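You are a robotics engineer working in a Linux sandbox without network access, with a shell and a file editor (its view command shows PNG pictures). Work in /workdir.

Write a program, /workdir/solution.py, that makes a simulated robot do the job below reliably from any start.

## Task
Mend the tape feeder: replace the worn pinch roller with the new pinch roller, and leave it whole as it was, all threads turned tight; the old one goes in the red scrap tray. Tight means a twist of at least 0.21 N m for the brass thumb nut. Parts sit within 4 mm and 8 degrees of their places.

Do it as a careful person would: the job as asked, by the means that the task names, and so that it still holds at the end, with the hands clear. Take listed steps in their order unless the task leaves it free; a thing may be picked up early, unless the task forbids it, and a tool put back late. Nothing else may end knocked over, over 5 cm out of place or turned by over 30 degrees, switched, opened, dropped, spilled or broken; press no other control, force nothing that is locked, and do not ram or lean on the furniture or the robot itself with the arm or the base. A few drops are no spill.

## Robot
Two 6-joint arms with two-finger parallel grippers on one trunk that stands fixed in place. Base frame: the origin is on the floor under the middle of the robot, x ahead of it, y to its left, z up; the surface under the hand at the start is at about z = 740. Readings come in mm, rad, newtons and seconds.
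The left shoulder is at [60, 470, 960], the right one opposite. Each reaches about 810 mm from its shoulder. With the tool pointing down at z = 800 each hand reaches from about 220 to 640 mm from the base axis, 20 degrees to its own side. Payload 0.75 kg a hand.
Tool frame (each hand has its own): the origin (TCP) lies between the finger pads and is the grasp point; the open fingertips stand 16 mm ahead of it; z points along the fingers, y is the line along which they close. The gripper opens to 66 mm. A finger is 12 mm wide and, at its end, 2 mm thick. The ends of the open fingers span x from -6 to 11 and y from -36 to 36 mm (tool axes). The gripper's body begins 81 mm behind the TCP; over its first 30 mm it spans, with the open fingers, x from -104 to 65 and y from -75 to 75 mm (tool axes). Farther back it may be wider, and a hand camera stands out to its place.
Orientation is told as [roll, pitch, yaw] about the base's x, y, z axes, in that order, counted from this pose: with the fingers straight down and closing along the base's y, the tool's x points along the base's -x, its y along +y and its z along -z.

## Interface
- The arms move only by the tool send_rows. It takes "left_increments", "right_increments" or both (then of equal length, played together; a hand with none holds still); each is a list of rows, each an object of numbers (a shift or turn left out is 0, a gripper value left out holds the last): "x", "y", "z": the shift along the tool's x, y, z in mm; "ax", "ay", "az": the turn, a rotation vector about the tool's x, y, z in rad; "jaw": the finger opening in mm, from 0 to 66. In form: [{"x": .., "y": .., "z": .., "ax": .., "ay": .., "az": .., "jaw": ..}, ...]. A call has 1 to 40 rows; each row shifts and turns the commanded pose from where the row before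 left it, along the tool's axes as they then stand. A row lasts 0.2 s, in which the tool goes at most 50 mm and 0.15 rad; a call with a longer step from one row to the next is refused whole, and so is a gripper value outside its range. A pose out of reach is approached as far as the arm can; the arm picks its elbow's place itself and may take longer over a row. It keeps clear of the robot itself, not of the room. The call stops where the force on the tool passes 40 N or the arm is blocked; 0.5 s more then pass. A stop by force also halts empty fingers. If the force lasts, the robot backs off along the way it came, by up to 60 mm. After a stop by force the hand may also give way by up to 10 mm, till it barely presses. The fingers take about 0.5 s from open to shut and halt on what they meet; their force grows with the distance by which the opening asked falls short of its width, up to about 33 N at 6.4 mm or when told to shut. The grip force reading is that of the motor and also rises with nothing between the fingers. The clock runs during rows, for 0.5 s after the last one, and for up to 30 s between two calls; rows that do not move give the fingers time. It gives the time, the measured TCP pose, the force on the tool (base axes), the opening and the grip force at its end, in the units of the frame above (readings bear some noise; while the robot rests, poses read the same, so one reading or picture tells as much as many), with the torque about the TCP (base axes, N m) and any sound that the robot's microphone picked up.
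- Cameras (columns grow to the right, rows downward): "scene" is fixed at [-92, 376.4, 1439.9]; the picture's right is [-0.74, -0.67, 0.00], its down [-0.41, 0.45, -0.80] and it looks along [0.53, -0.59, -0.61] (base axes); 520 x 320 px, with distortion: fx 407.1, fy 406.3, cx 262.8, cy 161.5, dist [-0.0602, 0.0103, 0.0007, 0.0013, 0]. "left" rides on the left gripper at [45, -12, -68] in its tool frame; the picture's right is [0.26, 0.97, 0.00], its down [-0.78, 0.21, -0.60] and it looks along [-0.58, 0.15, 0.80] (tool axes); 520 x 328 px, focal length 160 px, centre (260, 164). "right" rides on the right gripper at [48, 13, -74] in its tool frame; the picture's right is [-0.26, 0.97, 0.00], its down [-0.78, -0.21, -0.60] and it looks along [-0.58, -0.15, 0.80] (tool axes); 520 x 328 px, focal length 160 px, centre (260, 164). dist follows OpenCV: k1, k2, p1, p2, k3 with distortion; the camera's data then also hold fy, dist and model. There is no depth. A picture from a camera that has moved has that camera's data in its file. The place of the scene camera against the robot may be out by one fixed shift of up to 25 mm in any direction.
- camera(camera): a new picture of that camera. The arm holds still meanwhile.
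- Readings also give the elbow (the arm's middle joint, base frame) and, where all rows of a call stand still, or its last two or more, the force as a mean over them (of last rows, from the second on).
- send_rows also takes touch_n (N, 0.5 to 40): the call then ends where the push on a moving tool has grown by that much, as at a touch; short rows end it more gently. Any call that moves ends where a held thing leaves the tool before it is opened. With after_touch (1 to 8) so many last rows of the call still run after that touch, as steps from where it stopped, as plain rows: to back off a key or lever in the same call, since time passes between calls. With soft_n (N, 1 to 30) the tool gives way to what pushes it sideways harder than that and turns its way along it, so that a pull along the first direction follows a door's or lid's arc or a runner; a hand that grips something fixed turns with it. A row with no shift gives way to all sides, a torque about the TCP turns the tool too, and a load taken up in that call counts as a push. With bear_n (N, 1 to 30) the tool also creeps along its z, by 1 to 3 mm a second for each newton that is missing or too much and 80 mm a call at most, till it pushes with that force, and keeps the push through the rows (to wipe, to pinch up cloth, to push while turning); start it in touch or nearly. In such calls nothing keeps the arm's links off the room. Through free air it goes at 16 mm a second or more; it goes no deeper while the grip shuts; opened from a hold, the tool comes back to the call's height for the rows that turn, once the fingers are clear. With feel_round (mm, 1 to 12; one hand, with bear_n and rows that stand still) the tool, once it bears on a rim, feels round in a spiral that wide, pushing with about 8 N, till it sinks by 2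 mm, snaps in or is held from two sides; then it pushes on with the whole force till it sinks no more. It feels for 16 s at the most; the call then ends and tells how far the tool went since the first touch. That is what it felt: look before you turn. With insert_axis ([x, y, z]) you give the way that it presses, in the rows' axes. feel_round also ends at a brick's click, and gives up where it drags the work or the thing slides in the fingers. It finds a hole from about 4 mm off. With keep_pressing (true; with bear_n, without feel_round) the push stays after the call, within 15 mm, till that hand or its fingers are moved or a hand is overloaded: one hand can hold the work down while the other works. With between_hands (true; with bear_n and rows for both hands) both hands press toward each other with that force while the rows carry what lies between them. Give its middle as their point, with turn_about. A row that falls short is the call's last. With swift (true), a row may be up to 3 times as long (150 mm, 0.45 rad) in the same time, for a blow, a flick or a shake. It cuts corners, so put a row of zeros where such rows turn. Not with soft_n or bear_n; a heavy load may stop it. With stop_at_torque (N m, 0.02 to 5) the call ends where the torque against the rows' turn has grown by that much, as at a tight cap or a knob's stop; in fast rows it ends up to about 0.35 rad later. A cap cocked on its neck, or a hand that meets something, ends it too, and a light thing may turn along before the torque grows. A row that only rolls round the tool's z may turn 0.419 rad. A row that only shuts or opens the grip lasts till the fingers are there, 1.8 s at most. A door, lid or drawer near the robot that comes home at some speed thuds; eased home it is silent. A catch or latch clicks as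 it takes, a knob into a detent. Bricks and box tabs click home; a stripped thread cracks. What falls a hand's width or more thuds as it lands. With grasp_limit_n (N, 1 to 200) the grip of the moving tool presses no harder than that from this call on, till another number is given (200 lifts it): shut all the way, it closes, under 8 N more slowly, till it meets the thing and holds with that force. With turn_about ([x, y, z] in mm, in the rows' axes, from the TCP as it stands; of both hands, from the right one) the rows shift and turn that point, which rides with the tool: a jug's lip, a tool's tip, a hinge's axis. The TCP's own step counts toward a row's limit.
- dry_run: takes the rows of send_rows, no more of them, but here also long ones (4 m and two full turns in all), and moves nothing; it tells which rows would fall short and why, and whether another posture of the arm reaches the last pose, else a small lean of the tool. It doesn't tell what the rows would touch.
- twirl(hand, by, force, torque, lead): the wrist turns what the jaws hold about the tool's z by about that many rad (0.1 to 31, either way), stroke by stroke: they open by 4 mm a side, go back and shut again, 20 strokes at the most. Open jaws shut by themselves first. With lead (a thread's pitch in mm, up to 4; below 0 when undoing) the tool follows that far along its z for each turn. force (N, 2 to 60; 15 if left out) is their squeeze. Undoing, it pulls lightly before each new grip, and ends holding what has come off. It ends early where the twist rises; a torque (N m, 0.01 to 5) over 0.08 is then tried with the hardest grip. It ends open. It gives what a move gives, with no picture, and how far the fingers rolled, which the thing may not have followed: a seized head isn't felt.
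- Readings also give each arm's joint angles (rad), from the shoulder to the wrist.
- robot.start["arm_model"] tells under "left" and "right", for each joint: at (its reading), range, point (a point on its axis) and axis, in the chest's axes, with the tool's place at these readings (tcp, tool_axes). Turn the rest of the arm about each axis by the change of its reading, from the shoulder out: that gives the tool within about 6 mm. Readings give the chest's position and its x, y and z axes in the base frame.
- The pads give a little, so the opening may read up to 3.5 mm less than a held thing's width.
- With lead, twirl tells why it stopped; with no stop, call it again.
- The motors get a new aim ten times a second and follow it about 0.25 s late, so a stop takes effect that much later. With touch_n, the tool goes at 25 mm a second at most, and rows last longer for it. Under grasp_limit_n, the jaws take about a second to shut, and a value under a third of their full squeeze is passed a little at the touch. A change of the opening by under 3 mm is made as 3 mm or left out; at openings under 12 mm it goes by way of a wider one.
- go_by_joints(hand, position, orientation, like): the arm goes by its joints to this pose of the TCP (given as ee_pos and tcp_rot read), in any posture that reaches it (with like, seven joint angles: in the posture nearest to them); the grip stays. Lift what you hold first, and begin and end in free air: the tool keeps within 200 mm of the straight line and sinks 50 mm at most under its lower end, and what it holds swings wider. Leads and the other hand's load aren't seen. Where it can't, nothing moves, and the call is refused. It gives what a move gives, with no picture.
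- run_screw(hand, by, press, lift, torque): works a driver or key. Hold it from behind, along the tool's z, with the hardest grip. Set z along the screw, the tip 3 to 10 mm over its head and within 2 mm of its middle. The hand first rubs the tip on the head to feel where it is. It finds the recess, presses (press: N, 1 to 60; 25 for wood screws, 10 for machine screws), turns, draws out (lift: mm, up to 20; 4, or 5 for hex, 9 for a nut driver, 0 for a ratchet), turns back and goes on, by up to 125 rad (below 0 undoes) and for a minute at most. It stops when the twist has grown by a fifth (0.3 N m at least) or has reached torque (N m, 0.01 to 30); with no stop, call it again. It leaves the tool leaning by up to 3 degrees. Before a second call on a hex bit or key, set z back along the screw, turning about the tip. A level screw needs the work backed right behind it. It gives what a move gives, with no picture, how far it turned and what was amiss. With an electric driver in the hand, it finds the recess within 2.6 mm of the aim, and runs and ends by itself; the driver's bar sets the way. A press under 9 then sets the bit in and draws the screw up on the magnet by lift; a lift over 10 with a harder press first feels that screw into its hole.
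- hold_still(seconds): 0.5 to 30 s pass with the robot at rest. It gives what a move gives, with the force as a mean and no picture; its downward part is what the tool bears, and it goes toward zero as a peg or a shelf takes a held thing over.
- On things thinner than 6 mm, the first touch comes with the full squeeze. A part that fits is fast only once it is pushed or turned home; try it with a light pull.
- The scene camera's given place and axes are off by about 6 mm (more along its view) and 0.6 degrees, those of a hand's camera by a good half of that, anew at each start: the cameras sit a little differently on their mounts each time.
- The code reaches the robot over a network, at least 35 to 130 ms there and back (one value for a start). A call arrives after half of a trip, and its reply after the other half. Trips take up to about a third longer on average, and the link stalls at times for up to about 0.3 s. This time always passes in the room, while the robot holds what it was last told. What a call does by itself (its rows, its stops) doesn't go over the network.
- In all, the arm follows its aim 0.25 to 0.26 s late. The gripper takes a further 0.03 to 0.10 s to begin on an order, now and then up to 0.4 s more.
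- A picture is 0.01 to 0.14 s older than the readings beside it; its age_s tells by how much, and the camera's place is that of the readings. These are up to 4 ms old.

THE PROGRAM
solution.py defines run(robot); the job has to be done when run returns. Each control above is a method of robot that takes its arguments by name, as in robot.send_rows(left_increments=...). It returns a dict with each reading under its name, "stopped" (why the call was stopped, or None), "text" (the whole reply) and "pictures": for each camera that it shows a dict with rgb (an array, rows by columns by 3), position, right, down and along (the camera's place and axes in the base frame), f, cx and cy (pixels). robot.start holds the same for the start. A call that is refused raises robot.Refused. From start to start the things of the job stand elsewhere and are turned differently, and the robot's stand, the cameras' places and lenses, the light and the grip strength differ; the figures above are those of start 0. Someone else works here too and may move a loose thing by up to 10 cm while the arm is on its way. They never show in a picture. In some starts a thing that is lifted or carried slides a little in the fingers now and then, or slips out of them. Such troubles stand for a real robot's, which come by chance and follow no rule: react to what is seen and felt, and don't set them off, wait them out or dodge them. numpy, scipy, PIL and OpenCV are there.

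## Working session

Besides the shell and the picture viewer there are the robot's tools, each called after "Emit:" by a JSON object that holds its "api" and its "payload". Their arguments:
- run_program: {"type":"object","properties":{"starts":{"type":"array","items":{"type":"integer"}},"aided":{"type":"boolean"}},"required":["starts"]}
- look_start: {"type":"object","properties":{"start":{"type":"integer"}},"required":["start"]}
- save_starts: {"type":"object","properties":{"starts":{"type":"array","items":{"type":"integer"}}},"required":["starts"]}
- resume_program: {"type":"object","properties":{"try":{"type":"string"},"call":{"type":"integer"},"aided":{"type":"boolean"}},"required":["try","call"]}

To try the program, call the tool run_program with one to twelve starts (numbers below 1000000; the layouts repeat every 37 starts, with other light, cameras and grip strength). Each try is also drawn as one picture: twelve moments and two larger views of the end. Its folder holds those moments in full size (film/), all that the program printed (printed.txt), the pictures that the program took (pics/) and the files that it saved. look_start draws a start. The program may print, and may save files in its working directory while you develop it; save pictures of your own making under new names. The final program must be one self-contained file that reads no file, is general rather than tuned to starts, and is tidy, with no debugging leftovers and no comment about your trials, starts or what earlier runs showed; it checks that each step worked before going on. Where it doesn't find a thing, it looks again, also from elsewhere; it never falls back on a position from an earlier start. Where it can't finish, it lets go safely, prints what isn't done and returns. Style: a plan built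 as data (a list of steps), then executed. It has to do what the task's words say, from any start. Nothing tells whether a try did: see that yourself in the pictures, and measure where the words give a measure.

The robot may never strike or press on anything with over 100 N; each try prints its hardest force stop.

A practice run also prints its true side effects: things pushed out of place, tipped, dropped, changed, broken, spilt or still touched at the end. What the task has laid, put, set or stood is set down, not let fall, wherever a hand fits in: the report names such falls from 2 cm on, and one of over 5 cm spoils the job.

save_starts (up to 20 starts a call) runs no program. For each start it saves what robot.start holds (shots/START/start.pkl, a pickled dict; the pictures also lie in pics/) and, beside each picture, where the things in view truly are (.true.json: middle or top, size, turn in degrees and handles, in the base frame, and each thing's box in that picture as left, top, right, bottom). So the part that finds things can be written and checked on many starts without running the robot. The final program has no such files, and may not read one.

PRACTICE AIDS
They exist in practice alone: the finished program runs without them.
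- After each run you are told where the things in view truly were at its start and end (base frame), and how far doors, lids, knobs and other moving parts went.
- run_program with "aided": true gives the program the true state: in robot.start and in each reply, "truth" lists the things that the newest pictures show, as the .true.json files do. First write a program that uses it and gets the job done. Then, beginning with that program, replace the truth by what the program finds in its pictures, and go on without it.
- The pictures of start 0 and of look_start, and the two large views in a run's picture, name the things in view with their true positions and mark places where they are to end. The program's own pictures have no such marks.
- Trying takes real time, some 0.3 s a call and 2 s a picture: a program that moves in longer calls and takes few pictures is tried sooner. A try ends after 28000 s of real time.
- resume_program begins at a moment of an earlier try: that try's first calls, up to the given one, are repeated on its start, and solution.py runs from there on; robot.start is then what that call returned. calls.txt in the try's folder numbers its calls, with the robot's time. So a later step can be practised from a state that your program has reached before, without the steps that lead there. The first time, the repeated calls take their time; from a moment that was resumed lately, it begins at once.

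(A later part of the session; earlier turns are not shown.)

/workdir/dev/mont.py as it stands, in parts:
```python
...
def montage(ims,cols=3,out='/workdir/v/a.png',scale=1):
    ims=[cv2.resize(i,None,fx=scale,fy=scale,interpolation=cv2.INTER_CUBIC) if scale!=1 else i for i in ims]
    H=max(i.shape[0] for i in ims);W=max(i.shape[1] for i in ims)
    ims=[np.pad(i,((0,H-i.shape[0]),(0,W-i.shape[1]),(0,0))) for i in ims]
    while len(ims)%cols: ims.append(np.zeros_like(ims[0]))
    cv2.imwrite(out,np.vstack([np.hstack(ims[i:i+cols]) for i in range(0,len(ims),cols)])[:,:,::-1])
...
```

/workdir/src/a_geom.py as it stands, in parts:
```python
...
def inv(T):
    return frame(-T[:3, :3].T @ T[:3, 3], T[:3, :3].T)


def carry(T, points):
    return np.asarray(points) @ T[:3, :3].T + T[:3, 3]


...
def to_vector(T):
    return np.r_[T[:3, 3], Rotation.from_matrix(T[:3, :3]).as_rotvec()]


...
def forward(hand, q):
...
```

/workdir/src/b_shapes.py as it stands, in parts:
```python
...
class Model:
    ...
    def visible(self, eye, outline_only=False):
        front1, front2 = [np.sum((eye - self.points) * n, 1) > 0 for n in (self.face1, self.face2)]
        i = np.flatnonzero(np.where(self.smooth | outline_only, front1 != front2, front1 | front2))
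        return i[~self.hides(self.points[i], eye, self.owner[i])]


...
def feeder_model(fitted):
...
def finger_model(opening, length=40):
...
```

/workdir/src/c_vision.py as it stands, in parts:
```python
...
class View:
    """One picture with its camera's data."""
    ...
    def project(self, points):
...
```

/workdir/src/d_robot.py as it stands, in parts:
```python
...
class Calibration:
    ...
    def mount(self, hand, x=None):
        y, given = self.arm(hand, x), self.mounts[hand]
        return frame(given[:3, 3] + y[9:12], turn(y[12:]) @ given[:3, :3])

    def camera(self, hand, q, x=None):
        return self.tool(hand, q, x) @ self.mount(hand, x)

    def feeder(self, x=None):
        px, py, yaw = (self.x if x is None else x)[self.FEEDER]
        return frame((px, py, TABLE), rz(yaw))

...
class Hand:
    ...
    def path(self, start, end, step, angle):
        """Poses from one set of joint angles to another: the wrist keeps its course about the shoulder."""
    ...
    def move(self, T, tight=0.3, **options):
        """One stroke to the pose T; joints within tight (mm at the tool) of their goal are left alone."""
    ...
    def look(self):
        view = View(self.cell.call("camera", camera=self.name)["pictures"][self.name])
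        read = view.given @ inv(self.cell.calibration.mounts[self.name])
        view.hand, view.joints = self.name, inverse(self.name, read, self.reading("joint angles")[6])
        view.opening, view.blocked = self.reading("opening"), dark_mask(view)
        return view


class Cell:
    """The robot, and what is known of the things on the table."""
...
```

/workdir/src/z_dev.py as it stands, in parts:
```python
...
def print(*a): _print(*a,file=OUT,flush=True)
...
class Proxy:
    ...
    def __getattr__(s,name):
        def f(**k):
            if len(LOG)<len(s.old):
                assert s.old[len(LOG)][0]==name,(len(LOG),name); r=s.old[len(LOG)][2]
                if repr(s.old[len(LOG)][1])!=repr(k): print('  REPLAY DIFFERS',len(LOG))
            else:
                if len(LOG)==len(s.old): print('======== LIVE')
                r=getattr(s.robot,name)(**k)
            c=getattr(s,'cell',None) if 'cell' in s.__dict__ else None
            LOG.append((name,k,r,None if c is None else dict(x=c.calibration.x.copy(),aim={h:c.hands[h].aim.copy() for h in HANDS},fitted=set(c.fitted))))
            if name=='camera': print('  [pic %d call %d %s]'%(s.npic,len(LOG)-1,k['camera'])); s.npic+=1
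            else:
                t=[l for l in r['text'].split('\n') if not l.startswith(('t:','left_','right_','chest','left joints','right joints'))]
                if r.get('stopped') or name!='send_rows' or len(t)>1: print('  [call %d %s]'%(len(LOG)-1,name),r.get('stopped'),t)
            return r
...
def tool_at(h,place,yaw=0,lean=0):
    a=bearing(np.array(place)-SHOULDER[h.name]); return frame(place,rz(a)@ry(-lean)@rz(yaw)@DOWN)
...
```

```bash
cd /workdir; grep -n -B6 -A3 "send_rows\] [^N]" runs/009_start11/out.txt | cut -c1-260 | head -30; echo; grep -v "^  \[pic" runs/009_start6/out.txt | head -48 | cut -c1-230; python3 dev/mont.py 009_start11 "[25,26,28,30,33,36,37,39,40,41,42,43,44,45,46,47,48,49]" 4 0.9
```

```text
121-  [pic 44 call 157 right]
122-  [pic 45 call 159 right]
123-  [pic 46 call 161 right]
124-  [pic 47 call 163 right]
125-  [pic 48 call 165 right]
126-feeder right 0.61 [-0.1 -0.1  0.5] [ 0.  -0.2 -0.1]
127:  [call 166 send_rows] stopped in row 11 (right hand): the force on the tool passed its limit at 55 N (the readings are from after the stop); the commanded pose is now the measured one ['stops so far: 1, the hardest at 55 N', 'stopped in row 11 (right hand
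128-roller t 328.5 inF [55.8 14.  94.9] miss [ 12.4 -55.7  20.9] [ -1.   16.3 -24.3] lag [ 232   10   81 -207 -291 -111] q6 -0.58 F [-5.0, -3.2, 0.9] [0.01, 0.13, -0.02] jaw 0.0 26.3
129-  [pic 49 call 175 right]
130-lift t 335.0 inF [ 58.9  21.1 103.4] miss [ 19.4 -59.1  19.4] [ -1.6  16.4 -25.2] lag [ 246  -39  106 -195 -305 -125] q6 -0.57 F [-1.9, -2.0, -2.5] [-0.07, 0.24, 0.03] jaw 0.0 25.1

mount left 0.8 [ 43.5 -11.3 -70.1]
feeder left 0.58 [-1.9 -5.9 -7.1] [-2.6 -0.1  1.4]
mount left 0.89 [ 43.5 -11.4 -70.2]
feeder left 0.69 [1.2 1.1 0.3] [-0.1  0.   0.1]
mount left 0.85 [ 43.5 -11.4 -70.1]
feeder left 0.68 [-3.6 -2.5 -0.4] [-0.  0.  0.]
mount left 0.52 [ 43.3 -10.7 -71.4]
feeder left 0.74 [ 1.3 -0.9 -0.6] [ 0.4  0.8 -0.1]
mount left 0.86 [ 43.3 -10.2 -70.8]
feeder left 0.64 [2.3 0.3 1.3] [-0.3  0.2 -0. ]
cal [ 0.03 -0.02  0.02 -0.05 -0.01  0.01 -0.   -0.01  0.01 -4.47  2.07  2.58  0.01  0.01  0.02] [356.02 190.66  -1.09]
feeder left 0.76 [1.2 1.3 1.6] [-0.2 -0.3 -0.1]
feeder left 0.64 [ 0.7 -1.4  0.1] [ 1.1 -0.  -0.1]
ready True t 32.1 inF [ 70.1  -0.6 115.9] miss [-0.4 -0.4  0.4] [-0.1 -0.2  0.2] lag [  1 -31  -9  12   8  -1] q6 -2.81 F [3.5, -2.0, -3.0] [0.01, -0.06, 0.0] jaw 44.0 0.0
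  [call 20 send_rows] stopped in row 5 (left hand): the held thing left the tool; the commanded pose is now the measured one ['stopped in row 5 (left hand): the held thing left the tool; the commanded pose is now the measured one'
ready False t 48.0 inF [ 71.7   4.6 121.8] miss [4.8 0.6 5.4] [ 1.4 -2.4 -2. ] lag [-44  21   4  75  21   3] q6 -2.81 F [-3.8, 0.2, 2.9] [0.15, 0.09, 0.0] jaw 40.3 0.9
ready False t 66.6 inF [ 68.4  11.1 120.1] miss [9.1 6.5 2.8] [ 1.7 -2.3 -1.3] lag [-39  37  10  78  22   4] q6 -2.82 F [-6.7, 5.5, 12.6] [-0.34, -0.11, -0.09] jaw 40.0 0.1
ready False t 86.0 inF [ 69.4  -6.9 120.7] miss [-6.4 -2.7  2.5] [ 1.  -0.9 -1.7] lag [-36 -17  10  78  19   1] q6 -2.81 F [5.2, -4.5, -2.2] [-0.07, -0.14, -0.03] jaw 40.3 0.0
ready False t 103.2 inF [ 71.6  -3.  119.5] miss [-2.  -2.8  0.4] [-0.2  0.  -0.4] lag [-33 -17  13  81  13   5] q6 -2.82 F [4.4, -3.2, -1.9] [0.02, -0.19, -0.01] jaw 40.0 1.3
ready False t 120.2 inF [ 66.6   9.3 120.3] miss [6.7 7.3 0.3] [ 2.1 -1.9 -1.2] lag [-39 -17   4  70  20   4] q6 -2.81 F [4.7, -5.0, -1.7] [0.12, 0.22, 0.03] jaw 40.0 0.1
ready False t 142.2 inF [ 61.4  32.9 126.6] miss [25.2 22.8  5.7] [ 1.9 -2.7  1.1] lag [ 24  73  24 140   2  -3] q6 -2.82 F [4.8, 22.2, 29.3] [-0.2, -0.04, -0.06] jaw 36.3 0.1
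off t 145.9 inF [ 70.7  -7.1 119.2] miss [0. 0. 0.] [0. 0. 0.] lag [-36  59  21  72  -3  26] q6 2.76 F [-9.4, 6.6, 30.8] [0.21, -0.2, -0.17] jaw 0.0 23.5
    [('der frame', [21.0, -1.0, 54.0], -53.0, 0), ('thumb nut', [-47.3, -12.2, 103.0], -52.0, 0), ('thumb nut', [90.6, 10.7, 106.0], 154.0, 0), ('thumb nut', [598.9, -234.7, 5.0], 0.0, 0)]
lift t 149.0 inF [ 68.7  -8.9 125.4] miss [-2.5  0.9 -3.8] [0.3 0.2 1.3] lag [-39 -20  -6  73  26   1] q6 2.78 F [-0.9, 0.2, -5.1] [-0.18, -0.14, 0.04] jaw 0.0 23.5
    [('der frame', [21.0, -1.0, 54.0], -53.0, 0), ('thumb nut', [-47.3, -12.2, 103.0], -52.0, 0), ('thumb nut', [90.6, 10.7, 106.0], 155.0, 0), ('thumb nut', [598.9, -234.7, 5.0], 0.0, 0)]
    [('der frame', [21.0, -1.0, 54.0], -53.0, 0), ('thumb nut', [-47.3, -12.2, 103.0], -52.0, 0), ('thumb nut', [90.6, 10.7, 106.0], 155.0, 0), ('thumb nut', [598.9, -234.7, 5.0], 0.0, 0)]
above t 157.0 inF [-163.5  -37.1   21.2] miss [ 9.  17.4 -9. ] [ 2.4 -0.4  1.8] lag [ 25  34  20 164  18 -51] q6 0.05 F [-6.7, 6.1, 19.7] [-2.05, -1.76, -0.07] jaw 0.0 23.8
  [call 88 send_rows] stopped in row 8 (left hand): the force on the tool passed its limit at 43 N (the readings are from after the stop); the commanded pose is now the measured one ['stops so far: 1, the hardest at 43 N', 'stoppe
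near t 159.0 inF [-161.4  -27.3   20.5] miss [18.7 20.  -0.7] [ 3.  -2.3 -0.4] lag [ 39  27   4 246  -2 -94] q6 0.08 F [-4.3, 6.7, 15.3] [-0.36, -0.24, -0.04] jaw 0.0 0.1
    [('thumb nut', [-47.3, -12.2, 103.0], -52.0, 0), ('thumb nut', [90.6, 10.7, 106.0], 155.0, 0), ('thumb nut', [598.9, -234.7, 5.0], 0.0, 0)]
  [call 90 send_rows] stopped in row 21 (left hand): the force on the tool passed its limit at 50 N (the readings are from after the stop); the commanded pose is now the measured one ['stops so far: 2, the hardest at 50 N', 'stopp
down t 163.9 inF [-164.   -16.4   20.3] miss [27.2 27.3  2.1] [ 3.8 -4.1 -3. ] lag [  60   91   22  332  -12 -108] q6 0.09 F [-0.8, 1.5, 4.3] [-0.16, -0.21, -0.02] jaw 0.0 0.1
    [('thumb nut', [-47.3, -12.2, 103.0], -53.0, 0), ('thumb nut', [90.6, 10.7, 106.0], 155.0, 0), ('thumb nut', [598.9, -234.7, 5.0], 0.0, 0)]
open t 165.0 inF [-165.5  -10.4   23. ] miss [31.8 31.5  4.8] [ 4.  -4.5 -2.5] lag [  79  101   23  346  -20 -109] q6 0.09 F [5.9, 9.4, 11.2] [0.14, 0.23, 0.04] jaw 48.0 0.1
    [('thumb nut', [-47.3, -12.2, 103.0], -53.0, 0), ('thumb nut', [90.6, 10.7, 106.0], 155.0, 0), ('thumb nut', [598.9, -234.7, 5.0], 0.0, 0)]
    [('thumb nut', [-47.3, -12.2, 103.0], -53.0, 0), ('thumb nut', [90.6, 10.7, 106.0], 155.0, 0), ('thumb nut', [598.9, -234.7, 5.0], 0.0, 0)]
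    [('thumb nut', [-47.3, -12.2, 103.0], -53.0, 0), ('thumb nut', [90.6, 10.7, 106.0], 155.0, 0), ('thumb nut', [598.9, -234.7, 5.0], 0.0, 0)]
feeder left 0.08 [ 1.4 -1.  -1.2] [-0.3 -0.4 -0.5]
feeder left 0.13 [ 0.5 -0.3 -0.1] [-0.2  0.5 -0.4]
ready False t 199.1 inF [-61.1  17.7 147. ] miss [19.8  0.2 31.5] [ 1.5 -8.4 -7. ] lag [-45  90  17 147  -1  20] q6 -2.83 F [-5.8, 3.4, -0.6] [-0.07, -0.15, -0.07] jaw 43.7 0.1
ready False t 224.9 inF [-68.4  13.4 144.2] miss [12.7  4.8 27.8] [ 2.5 -7.9 -6.8] lag [-42  96  27 159  -6   7] q6 -2.81 F [1.1, -1.6, 2.1] [-0.03, -0.11, -0.06] jaw 40.0 0.1
ready False t 250.2 inF [-73.5  24.8 144.2] miss [20.4 14.5 26.9] [ 2.5 -7.6 -4.8] lag [-41  92  28 151  -5  19] q6 -2.81 F [-2.6, 2.8, 0.5] [0.01, -0.02, -0.04] jaw 40.0 0.1
ready False t 275.4 inF [-71.5  24.8 145.9] miss [21.3 12.8 27.7] [ 2.3 -7.7 -5. ] lag [-42  91  22 150   2  19] q6 -2.82 F [-4.0, 3.4, 0.3] [-0.13, -0.15, -0.07] jaw 40.0 0.0
ready False t 300.5 inF [-71.9  24.7 147.2] miss [21.  13.1 28.1] [ 2.4 -7.8 -4.8] lag [-41  92  23 153   0  11] q6 -2.81 F [-3.9, 3.2, -0.2] [-0.13, -0.2, -0.06] jaw 40.0 0.1
ready False t 325.8 inF [-72.3  24.7 146.9] miss [20.9 13.4 26.9] [ 2.4 -7.6 -4.9] lag [-43  89  30 149   4  14] q6 -2.82 F [-0.6, 0.2, 2.3] [-0.08, -0.16, -0.04] jaw 40.0 0.0
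ready False t 350.9 inF [-71.9  23.7 149.4] miss [20.2 12.6 28.5] [ 2.3 -7.5 -4.6] lag [-43  92  20 145  -1  15] q6 -2.81 F [-5.0, 2.5, 0.3] [0.11, -0.01, -0.05] jaw 40.0 0.0
off t 354.6 inF [-71.3  23.8 148.9] miss [0. 0. 0.] [0. 0. 0.] lag [-42  89  23 143  -2  31] q6 2.77 F [-1.0, 0.5, 1.6] [0.07, 0.03, 0.02] jaw 0.0 26.1
    [('der frame', [21.0, -1.0, 54.0], -53.0, 0), ('thumb nut', [-47.3, -12.2, 103.0], -53.0, 0), ('thumb nut', [90.6, 10.7, 106.0], 155.0, 0), ('thumb nut', [598.9, -234.7, 5.0], 0.0, 0)]
69
```

View /workdir/v/a.png

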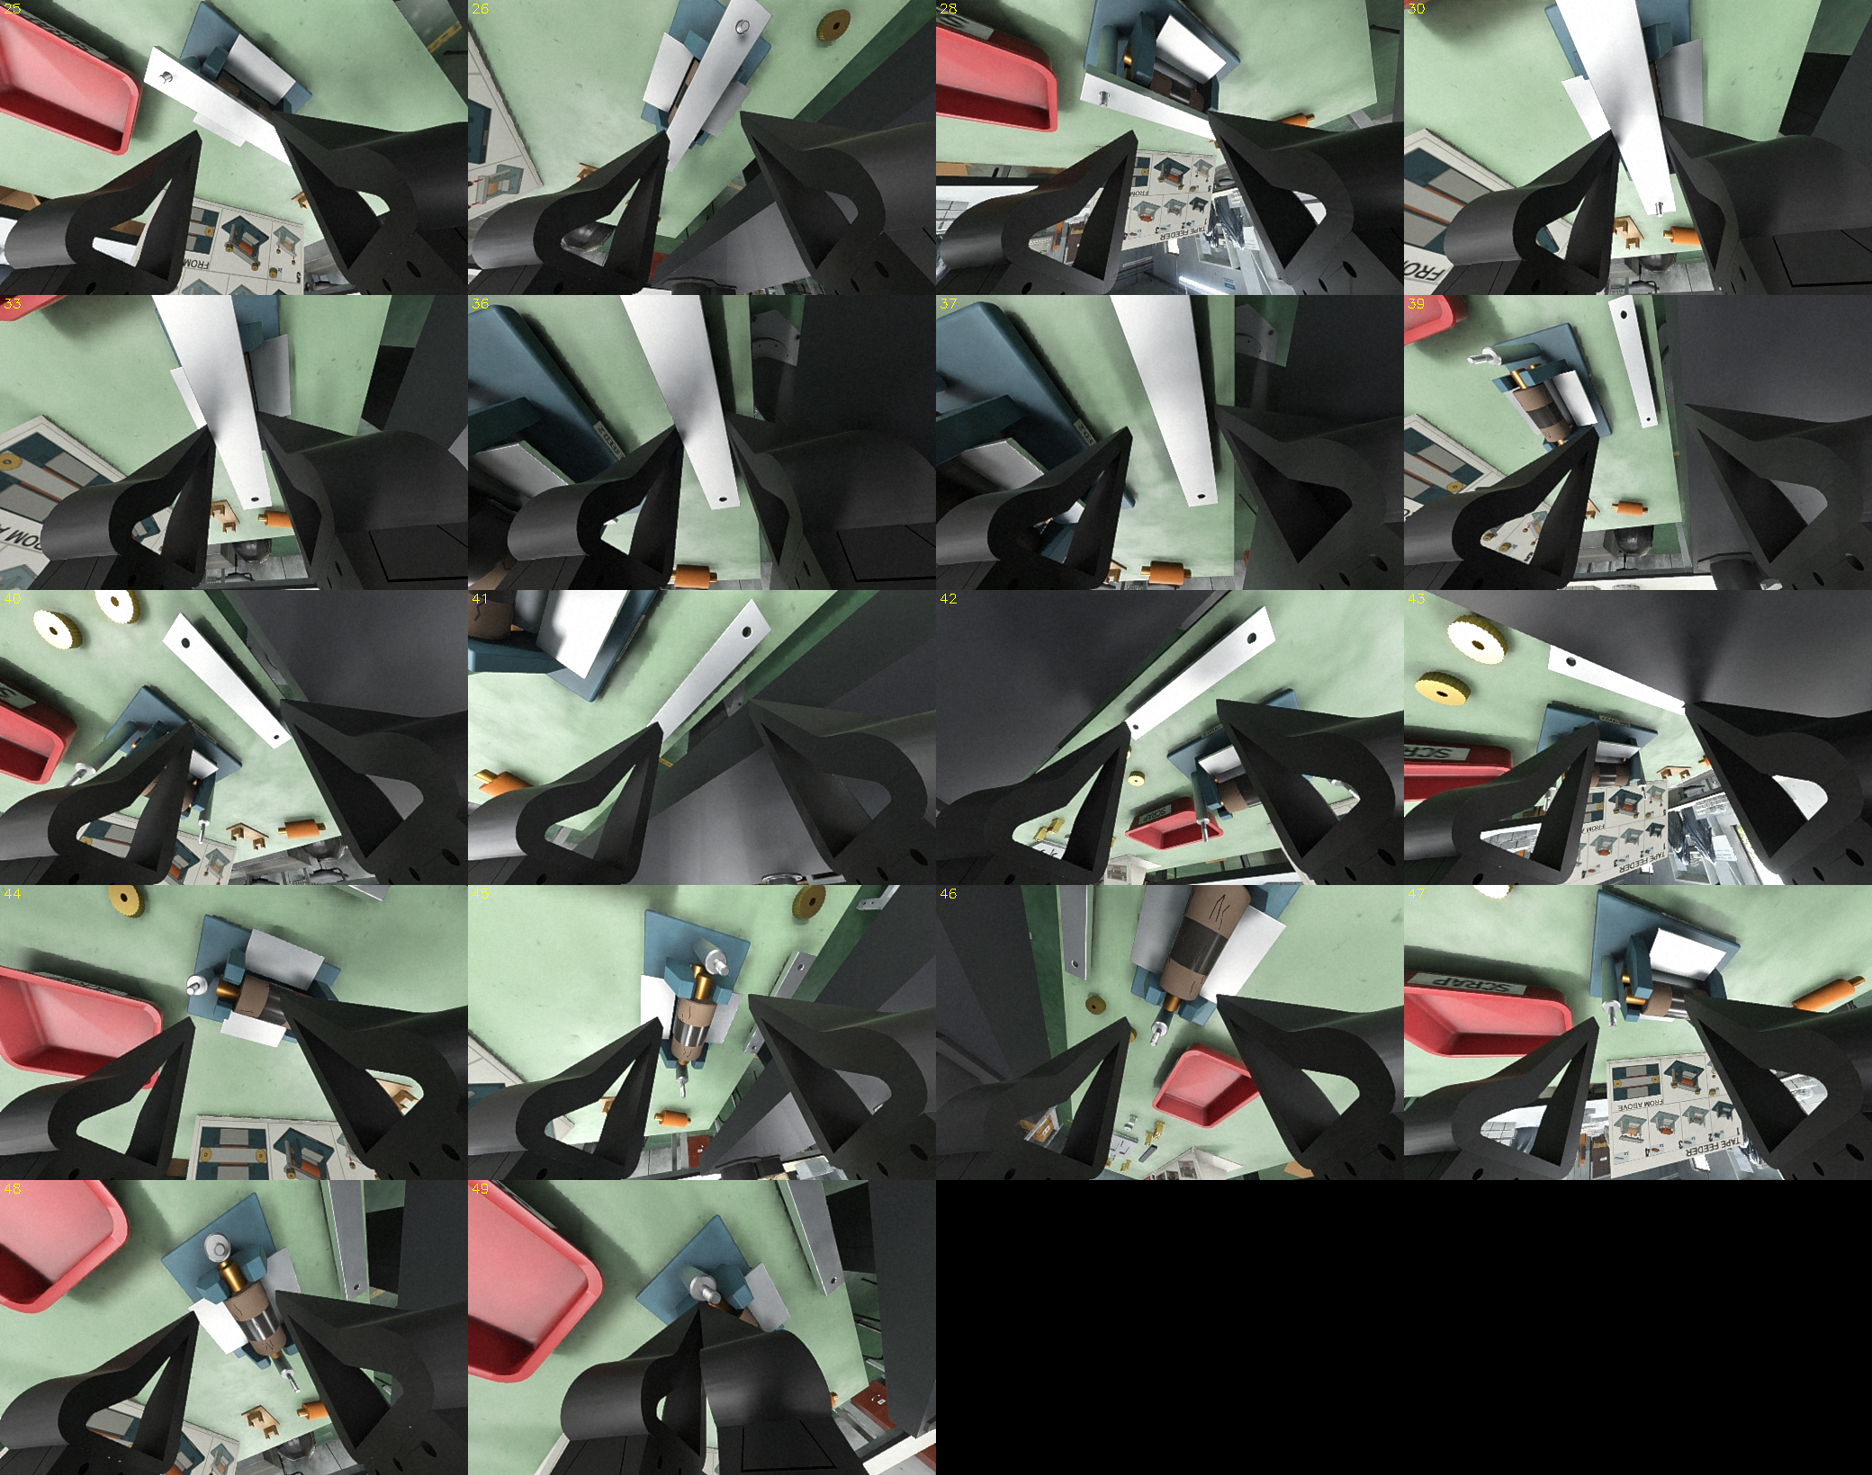

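```bash
cd /workdir; cat > dev/lg.py <<'E'
import sys,glob,pickle,numpy as np,cv2
np.set_printoptions(suppress=True,linewidth=200,precision=2)
exec(''.join(open(f).read() for f in sorted(glob.glob('/workdir/src/[a-h]_*.py'))))
sys.path.insert(0,'/workdir/dev'); from mont import montage
def load(run): return pickle.load(open(glob.glob(f'/workdir/runs/{run}/log.pkl' if '_' in run else f'/workdir/runs/{run}_*/log.pkl')[0],'rb'))
class Stub:
    def __init__(s,L): s.start=L[0][2]
def shot(L,k,after=True):
    """cell and view at picture k"""
    idx=[i for i,e in enumerate(L) if e[0]=='camera'][k]; cell=Cell(Stub(L))
    cell.state=[e[2] for e in L[:idx] if 'left_ee_pos' in e[2]][-1]
    st=L[min(idx+1,len(L)-1) if after else idx][3]; cell.calibration.x=st['x'].copy(); cell.fitted=set(st['fitted'])
    if 'P' in st: cell.calibration.P=st['P'].copy()
    cell.robot.camera=lambda camera:L[idx][2]; n=L[idx][1]['camera']
    v=cell.hands[n].look() if n!='scene' else View(L[idx][2]['pictures'][n]); v.truth=L[idx][2].get('truth'); v.call=idx
    return cell,v
def canvas(v,k=3,gamma=.7): return cv2.resize((255*(v.rgb/255.)**gamma).astype(np.uint8),None,fx=k,fy=k,interpolation=cv2.INTER_CUBIC)
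def over(im,v,model,T,col=(255,0,255),outline=False):
    k=im.shape[1]/v.rgb.shape[1]; i=model.visible(inv(T)[:3,3],outline)
    for u in v.project(carry(T,model.points[i])):
        if abs(u).max()<2000: cv2.circle(im,tuple(np.round(((u+.5)*k-.5)*8).astype(int)),7,col,-1,cv2.LINE_AA,3)
    return im
def crop(im,x0,x1,y0,y1):
    k=im.shape[1]/520; return im[int(y0*k):int(y1*k),int(x0*k):int(x1*k)]
E
cat > dev/t8.py <<'E'
from lg import *
L=load('009_start11'); e=L[166]; print(np.array([list(r.values()) for r in e[1]['right_increments']])); print(e[2]['text'][:1400]); print(L[164][2]['right_ee_pos'])
L=load('009_start6'); print(L[20][2]['text'][:900]); ims=[]
for k in range(7):
    cell,v=shot(L,k); cal=cell.calibration; im=canvas(v)
    over(im,v,finger_model(v.opening),inv(cal.mount(v.hand)),(0,255,255),True); over(im,v,feeder_model(cell.fitted),inv(cal.camera(v.hand,v.joints))@cal.feeder()); ims.append(crop(im,150,360,20,240))
montage(ims,3)
E
cd dev; python3 t8.py
```

```text
[[ 5.29 -1.83  5.51 -0.02  0.01  0.04]
 [ 5.12 -2.05  5.38 -0.02  0.01  0.04]
 [ 4.93 -2.26  5.23 -0.02  0.01  0.04]
 [ 4.75 -2.46  5.09 -0.02  0.01  0.04]
 [ 4.55 -2.65  4.93 -0.02  0.01  0.04]
 [ 4.35 -2.83  4.78 -0.02  0.01  0.04]
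 [ 4.15 -3.01  4.61 -0.02  0.01  0.04]
 [-3.91  2.05  6.34  0.03 -0.01 -0.03]
 [-4.03  2.21  6.19  0.02 -0.01 -0.04]
 [-4.16  2.35  6.04  0.02 -0.01 -0.04]
 [-4.31  2.5   5.9   0.02 -0.01 -0.04]
 [-4.46  2.64  5.75  0.02 -0.01 -0.04]
 [-4.64  2.78  5.61  0.02 -0.01 -0.04]
 [-4.82  2.91  5.47  0.02 -0.01 -0.04]]
t: 291.1
left_ee_pos: [294.9, 403.4, 1033.5]
left_tcp_rot: [-0.017, -0.032, -0.281]
left_wrist_force: [-0.4, 0.4, -0.7]
left_ft_torque: [-0.01, 0.03, -0.02]
left_opening: 66.1
left_grasp_force: 0.1
left_joint angles: [0.26, -0.396, 0.0, 2.056, 0.019, 1.452, -0.024]
left_elbow: [1.0, 486.0, 1260.0]
right_ee_pos: [365.1, -222.3, 829.2]
right_tcp_rot: [0.24, 0.101, 1.105]
right_wrist_force: [-5.0, -3.5, -0.8]
right_ft_torque: [0.1, -0.21, 0.03]
right_opening: 54.2
right_grasp_force: 0.1
right_joint angles: [0.6, 0.475, 0.0, 1.728, 0.178, 1.152, -0.583]
right_elbow: [217.0, -362.9, 1200.0]
right joints allow a turn about the tool's z of: [3.491, -2.443]
chest position: [-0.1, -0.1, 960.0]
chest axes: [[1.0, 0.0, 0.0], [0.0, 1.0, 0.0], [0.0, 0.0, 1.0]]
stops so far: 1, the hardest at 55 N
stopped in row 11 (right hand): the force on the tool passed its limit at 55 N (the readings are from after the stop); the commanded pose is now the measured one
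[365.5, -197.2, 852.0]
t: 33.7
left_ee_pos: [404.3, 137.3, 854.4]
left_tcp_rot: [0.019, -0.018, -2.908]
left_wrist_force: [3.4, 0.7, 0.8]
left_ft_torque: [0.19, 0.15, -0.05]
left_opening: 0.0
left_grasp_force: 25.8
left_joint angles: [0.757, 0.55, 0.0, 1.471, 0.028, 1.114, -2.162]
left_elbow: [211.1, 327.0, 1184.9]
right_ee_pos: [297.4, -399.8, 1031.0]
right_tcp_rot: [0.024, -0.021, 0.283]
right_wrist_force: [-0.6, 0.3, -0.4]
right_ft_torque: [-0.06, 0.03, 0.0]
right_opening: 66.0
right_grasp_force: 0.0
right_joint angles: [0.267, -0.377, 0.0, 2.047, 0.026, 1.45, -0.019]
right_elbow: [7.0, -484.0, 1260.8]
left joints allow a turn about the tool's z of: [0.873, -5.236]
chest position: [0.0, 0.0, 959.9]
chest axes: [[1.0, 0.0, -0.0001], [0.0, 1.0, 0.0], [0.0001, 0.0, 1.0]]
stopped in row 5 (left hand): the held thing left the tool; the commanded pose is now the measured one
```

View /workdir/v/a.png

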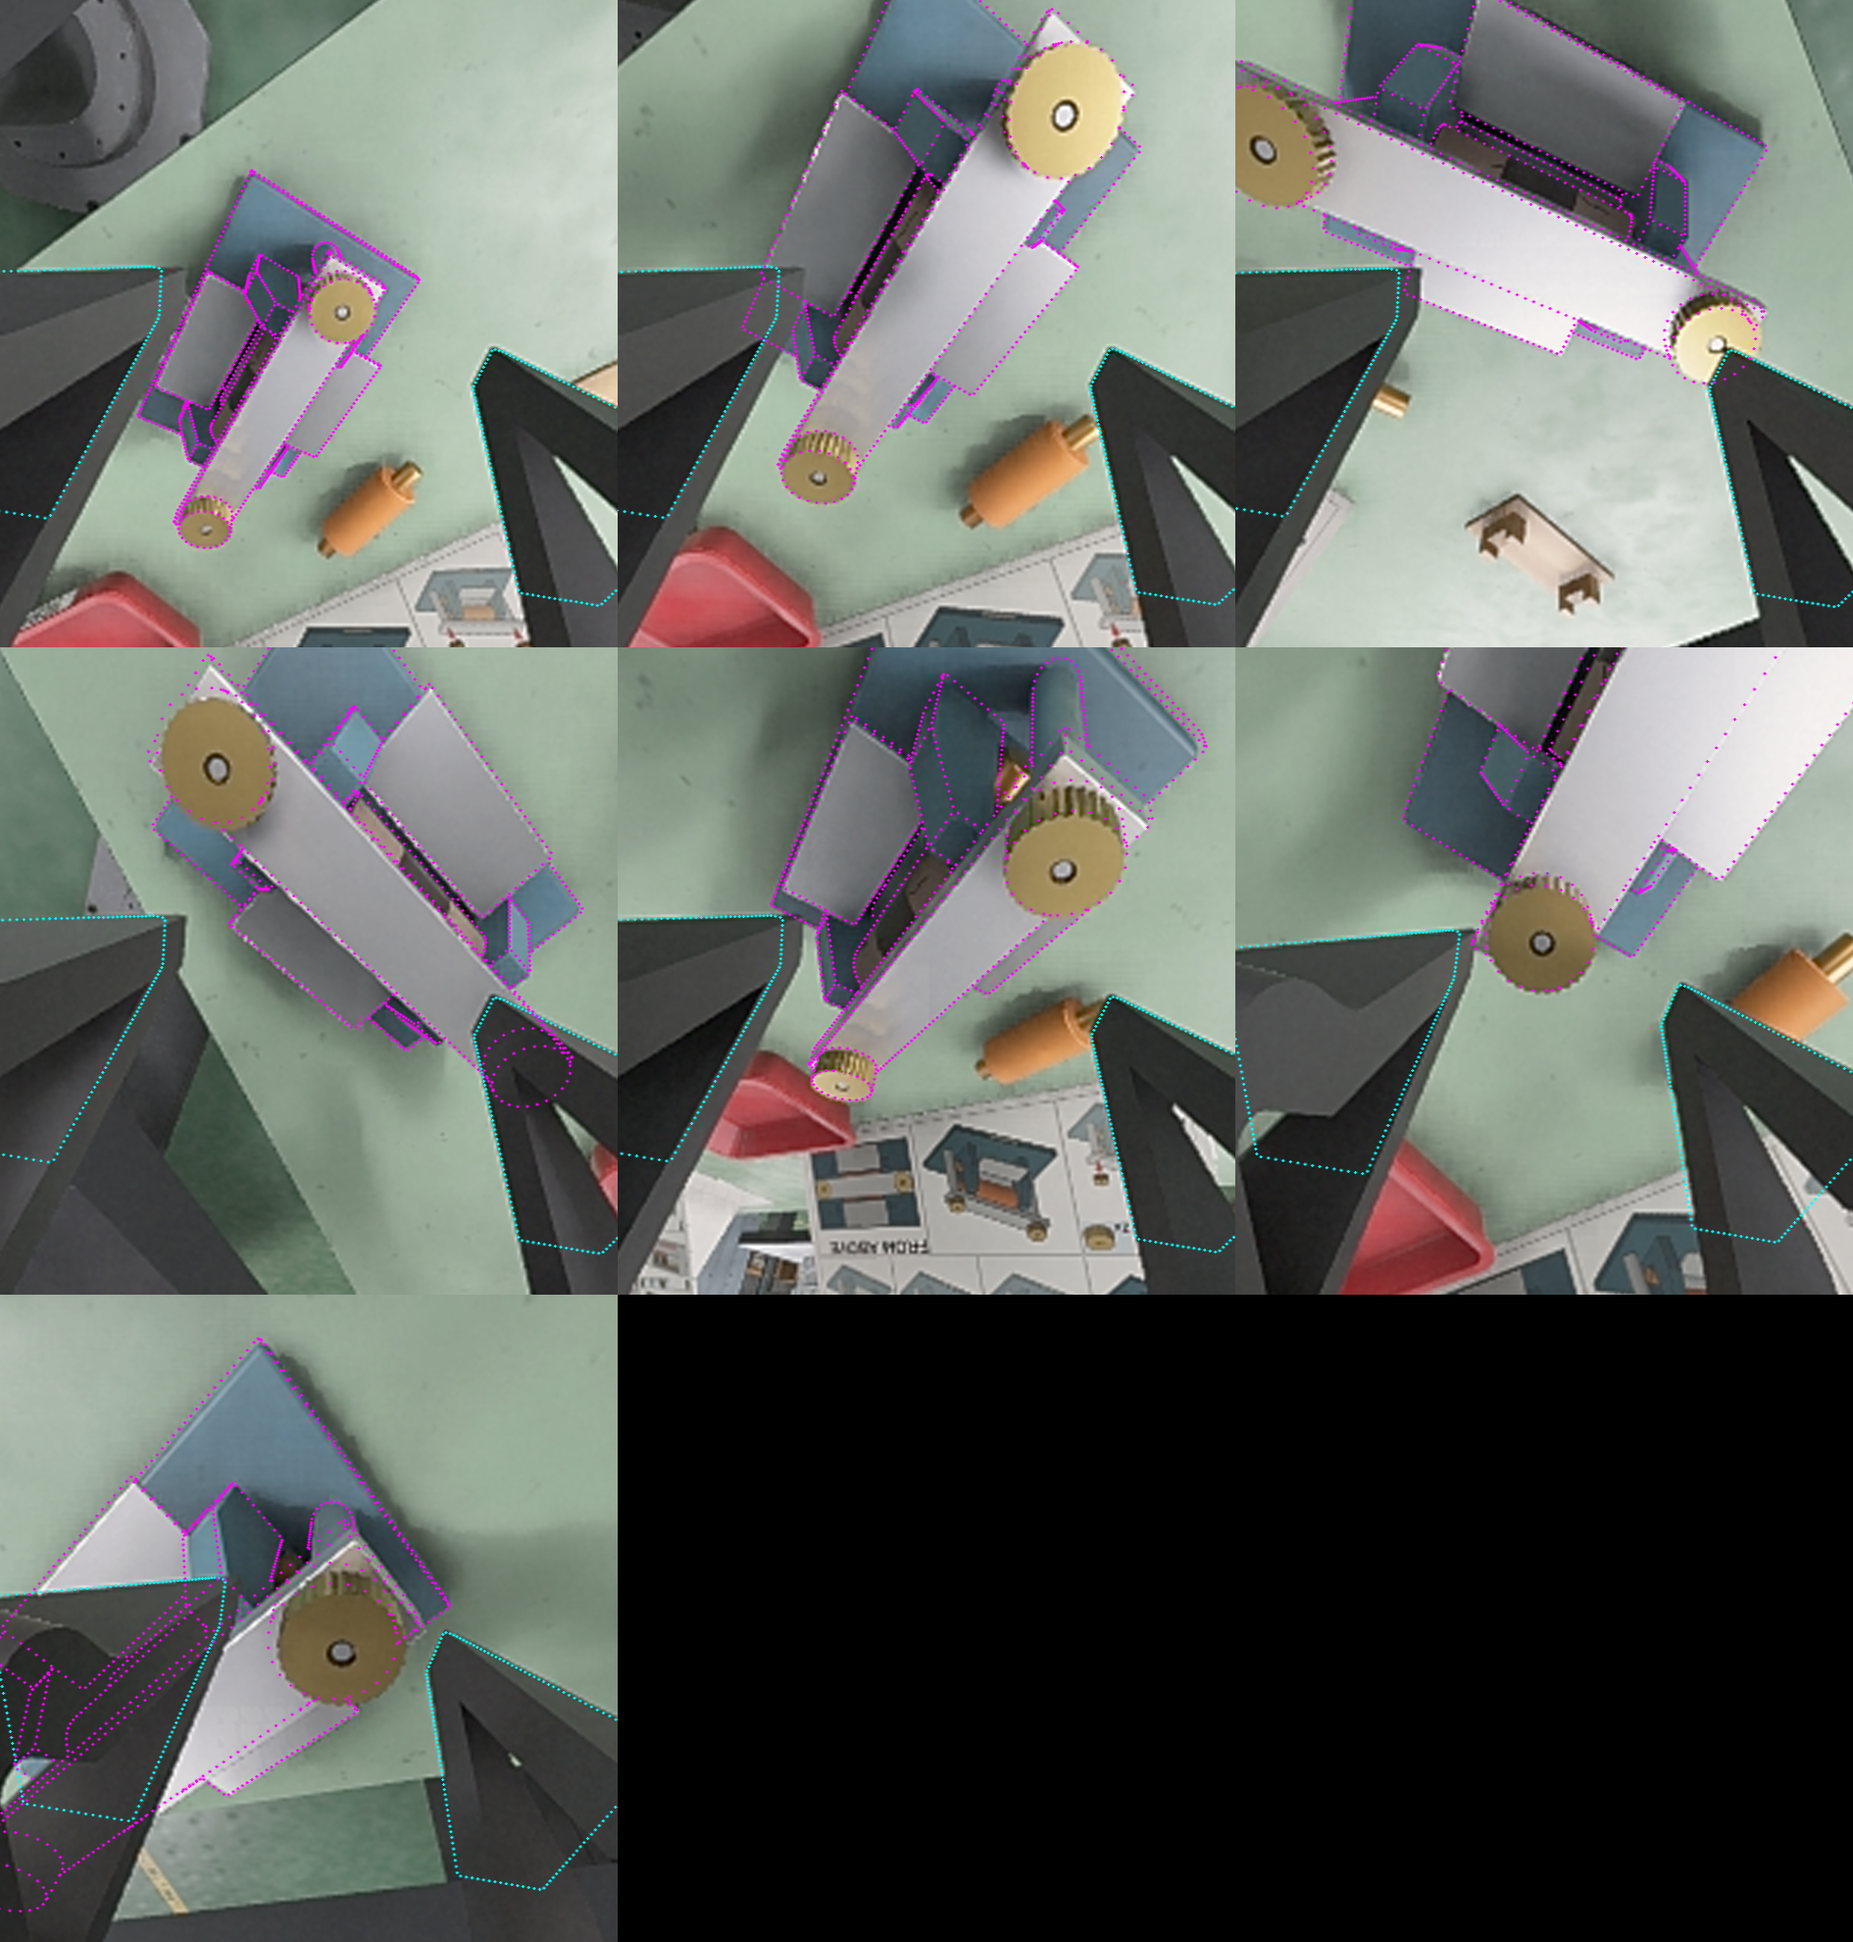

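```bash
cd /workdir; python3 - <<'E'
import pickle
L=pickle.load(open('runs/009_start11/log.pkl','rb'))
for i in range(130,166):
    t=[l for l in L[i][2]['text'].split('\n') if l and not l.startswith(('t:','left','right_','chest','right joints','taken'))]
    if t: print(i,t)
E
cd src; sed -i "s/if not l.startswith((/if l and not l.startswith((/; s/or len(t)>1:/or [l for l in t if 'stops so far' not in l]:/; s/x=c.calibration.x.copy(),/x=c.calibration.x.copy(),P=c.calibration.P.copy(),/" z_dev.py
cat > x3.py <<'E'
import re
def experiment(cell):
    h=cell.hands['right']; h.move(tool_at(h,[350,-400,1000])); A=forward('right',h.aim)
    for z in (758,850,920,1020):
      for y in (-550,-400,-250,-100,50):
        o=[]
        for yaw in (0,1.57,-1.57,2.8,-2.8):
            x0=330 if y<0 else 300
            B=tool_at(h,[x0,y,z],yaw); M=tool_at(h,[x0,y,1000],yaw/2); B1=tool_at(h,[x0,y,1000],yaw)
            moves=[to_vector(inv(A)@M),to_vector(inv(M)@B1),to_vector(inv(B1)@B)]+[np.r_[B[:3,:3].T@[-6,0,0],0,0,0]]*37
            r=cell.robot.robot.dry_run(right_increments=[dict(zip(("x", "y", "z", "ax", "ay", "az"), map(float, v))) for v in moves])
            m=re.search(r'row (\d+): ([^;]*)',r['text']); o.append('%d %s'%(x0-6*(int(m[1])-3),m[2][-12:]) if m else 'ok')
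        print(z,y,o)
    print(r['text'])
E
./mk x3.py
```

```text
153 ["right hand out of reach, approached as far as the arm can: row 12 (row 12: the arm would meet the robot's body; short by 4.0 mm and 0.14 rad)"]
```

Emit:
{"api": "run_program", "payload": {"starts": [11], "aided": true}}

```text
start 11: the program ran to its end; ended at 10 s after 101 calls; force stops 0; side effects: none; picture: runs/010_start11/film.png
truly, at the start (base frame, mm): tape feeder frame middle [353.0, -165.0, 794.0], turned -92.0 degrees; drive roller middle [353.0, -165.0, 772.0], turned -92.0 degrees; new pinch roller middle [336.0, 184.0, 758.0], turned -26.0 degrees; pressure bridge middle [353.0, -165.0, 826.0], turned -92.0 degrees; brass thumb nut middle [355.0, -95.0, 843.0], turned -92.0 degrees; brass thumb nut middle [351.0, -235.0, 843.0], turned -92.0 degrees; worn pinch roller middle [353.0, -165.0, 806.0], turned -92.0 degrees; red scrap tray top [465.0, -370.0, 744.0], turned -90.0 degrees; roller rest middle [475.0, 150.0, 755.0], turned -90.0 degrees; leaflet middle [702.0, 19.0, 873.0], turned -82.0 degrees; red scrap tray middle [465.0, -370.0, 760.0], turned -90.0 degrees
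truly, at the end (base frame, mm): tape feeder frame middle [353.0, -165.0, 794.0], turned -92.0 degrees; drive roller middle [353.0, -165.0, 772.0], turned -92.0 degrees; new pinch roller middle [336.0, 184.0, 758.0], turned -26.0 degrees; pressure bridge middle [353.0, -165.0, 826.0], turned -92.0 degrees; brass thumb nut middle [355.0, -95.0, 843.0], turned -92.0 degrees; brass thumb nut middle [351.0, -235.0, 843.0], turned -92.0 degrees; worn pinch roller middle [353.0, -165.0, 806.0], turned -92.0 degrees; red scrap tray top [465.0, -370.0, 744.0], turned -90.0 degrees; red scrap tray middle [465.0, -370.0, 760.0], turned -90.0 degrees; roller rest middle [475.0, 150.0, 755.0], turned -90.0 degrees; square sign block middle [305.0, -620.0, 755.0], turned -104.0 degrees; aluminium spacer middle [380.0, -620.0, 751.0], turned -85.0 degrees; cotton word block middle [460.0, -615.0, 755.0], turned -84.0 degrees; leaflet middle [702.0, 19.0, 873.0], turned -82.0 degrees; size letter block middle [305.0, -700.0, 755.0], turned -10.0 degrees; thumb nut middle [380.0, -700.0, 745.0], turned 0.0 degrees
```

```bash
cd /workdir; cat runs/010_start11/out.txt; python3 - <<'E'
import cv2,numpy as np,sys
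sys.path.insert(0,'dev'); from mont import montage
montage([cv2.imread(f'shots/{s}/pics/000_scene.png')[:,:,::-1] for s in (3,6,8,16,19,22,24,28,32)],3,scale=1.2)
E
```

```text
758 -550 ["222 robot's body", "246 robot's body", "246 robot's body", "264 robot's body", "264 robot's body"]
758 -400 ["228 robot's body", "246 robot's body", "246 robot's body", "264 robot's body", "264 robot's body"]
758 -250 ["228 robot's body", "240 robot's body", "234 robot's body", "216 robot's body", "240 robot's body"]
758 -100 ['330 he other arm', '330 he other arm', '330 he other arm', '330 he other arm', '330 he other arm']
758 50 ['312 he other arm', '312 he other arm', '312 he other arm', '312 he other arm', '312 he other arm']
850 -550 ["192 robot's body", "204 robot's body", "204 robot's body", "192 robot's body", "180 robot's body"]
850 -400 ["186 robot's body", "204 robot's body", "204 robot's body", "180 robot's body", "198 robot's body"]
850 -250 ["150 robot's body", "180 robot's body", "180 robot's body", "162 robot's body", '204 he shoulder)']
850 -100 ['330 he other arm', '330 he other arm', '330 he other arm', '330 he other arm', '330 he other arm']
850 50 ['312 he other arm', '312 he other arm', '312 he other arm', '312 he other arm', '312 he other arm']
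920 -550 ["144 robot's body", "162 robot's body", "168 robot's body", '180 he shoulder)', "150 robot's body"]
920 -400 ["144 robot's body", "168 robot's body", "162 robot's body", "150 robot's body", '174 he shoulder)']
920 -250 ['ok', 'ok', 'ok', 'ok', '210 he shoulder)']
920 -100 ['330 he other arm', '330 he other arm', '330 he other arm', '330 he other arm', '330 he other arm']
920 50 ['312 he other arm', '312 he other arm', '312 he other arm', '312 he other arm', '312 he other arm']
1020 -550 ['ok', 'ok', 'ok', '180 he shoulder)', 'ok']
1020 -400 ['ok', 'ok', 'ok', 'ok', '174 he shoulder)']
1020 -250 ['ok', 'ok', 'ok', 'ok', '210 he shoulder)']
1020 -100 ['330 he other arm', 'ok', 'ok', 'ok', '192 he shoulder)']
1020 50 ['312 he other arm', '312 he other arm', '312 he other arm', '312 he other arm', '312 he other arm']
right hand would fall short: row 1, 2, 3, 4, 5, 6, 7, 8, 9, 10, 11, 12, 13, 14, 15, 16, 17, 18, 19, 20, 21, 30, 31, 32, 33, 34, 35, 36, 37, 38, 39, 40 (row 1: the arm would meet the other arm; short by 102.0 mm and 0.122 rad; no clear posture reaches the last pose from here; it does with the tool turned by [0.209, 0.175, 0.0] rad about the base axes)
```

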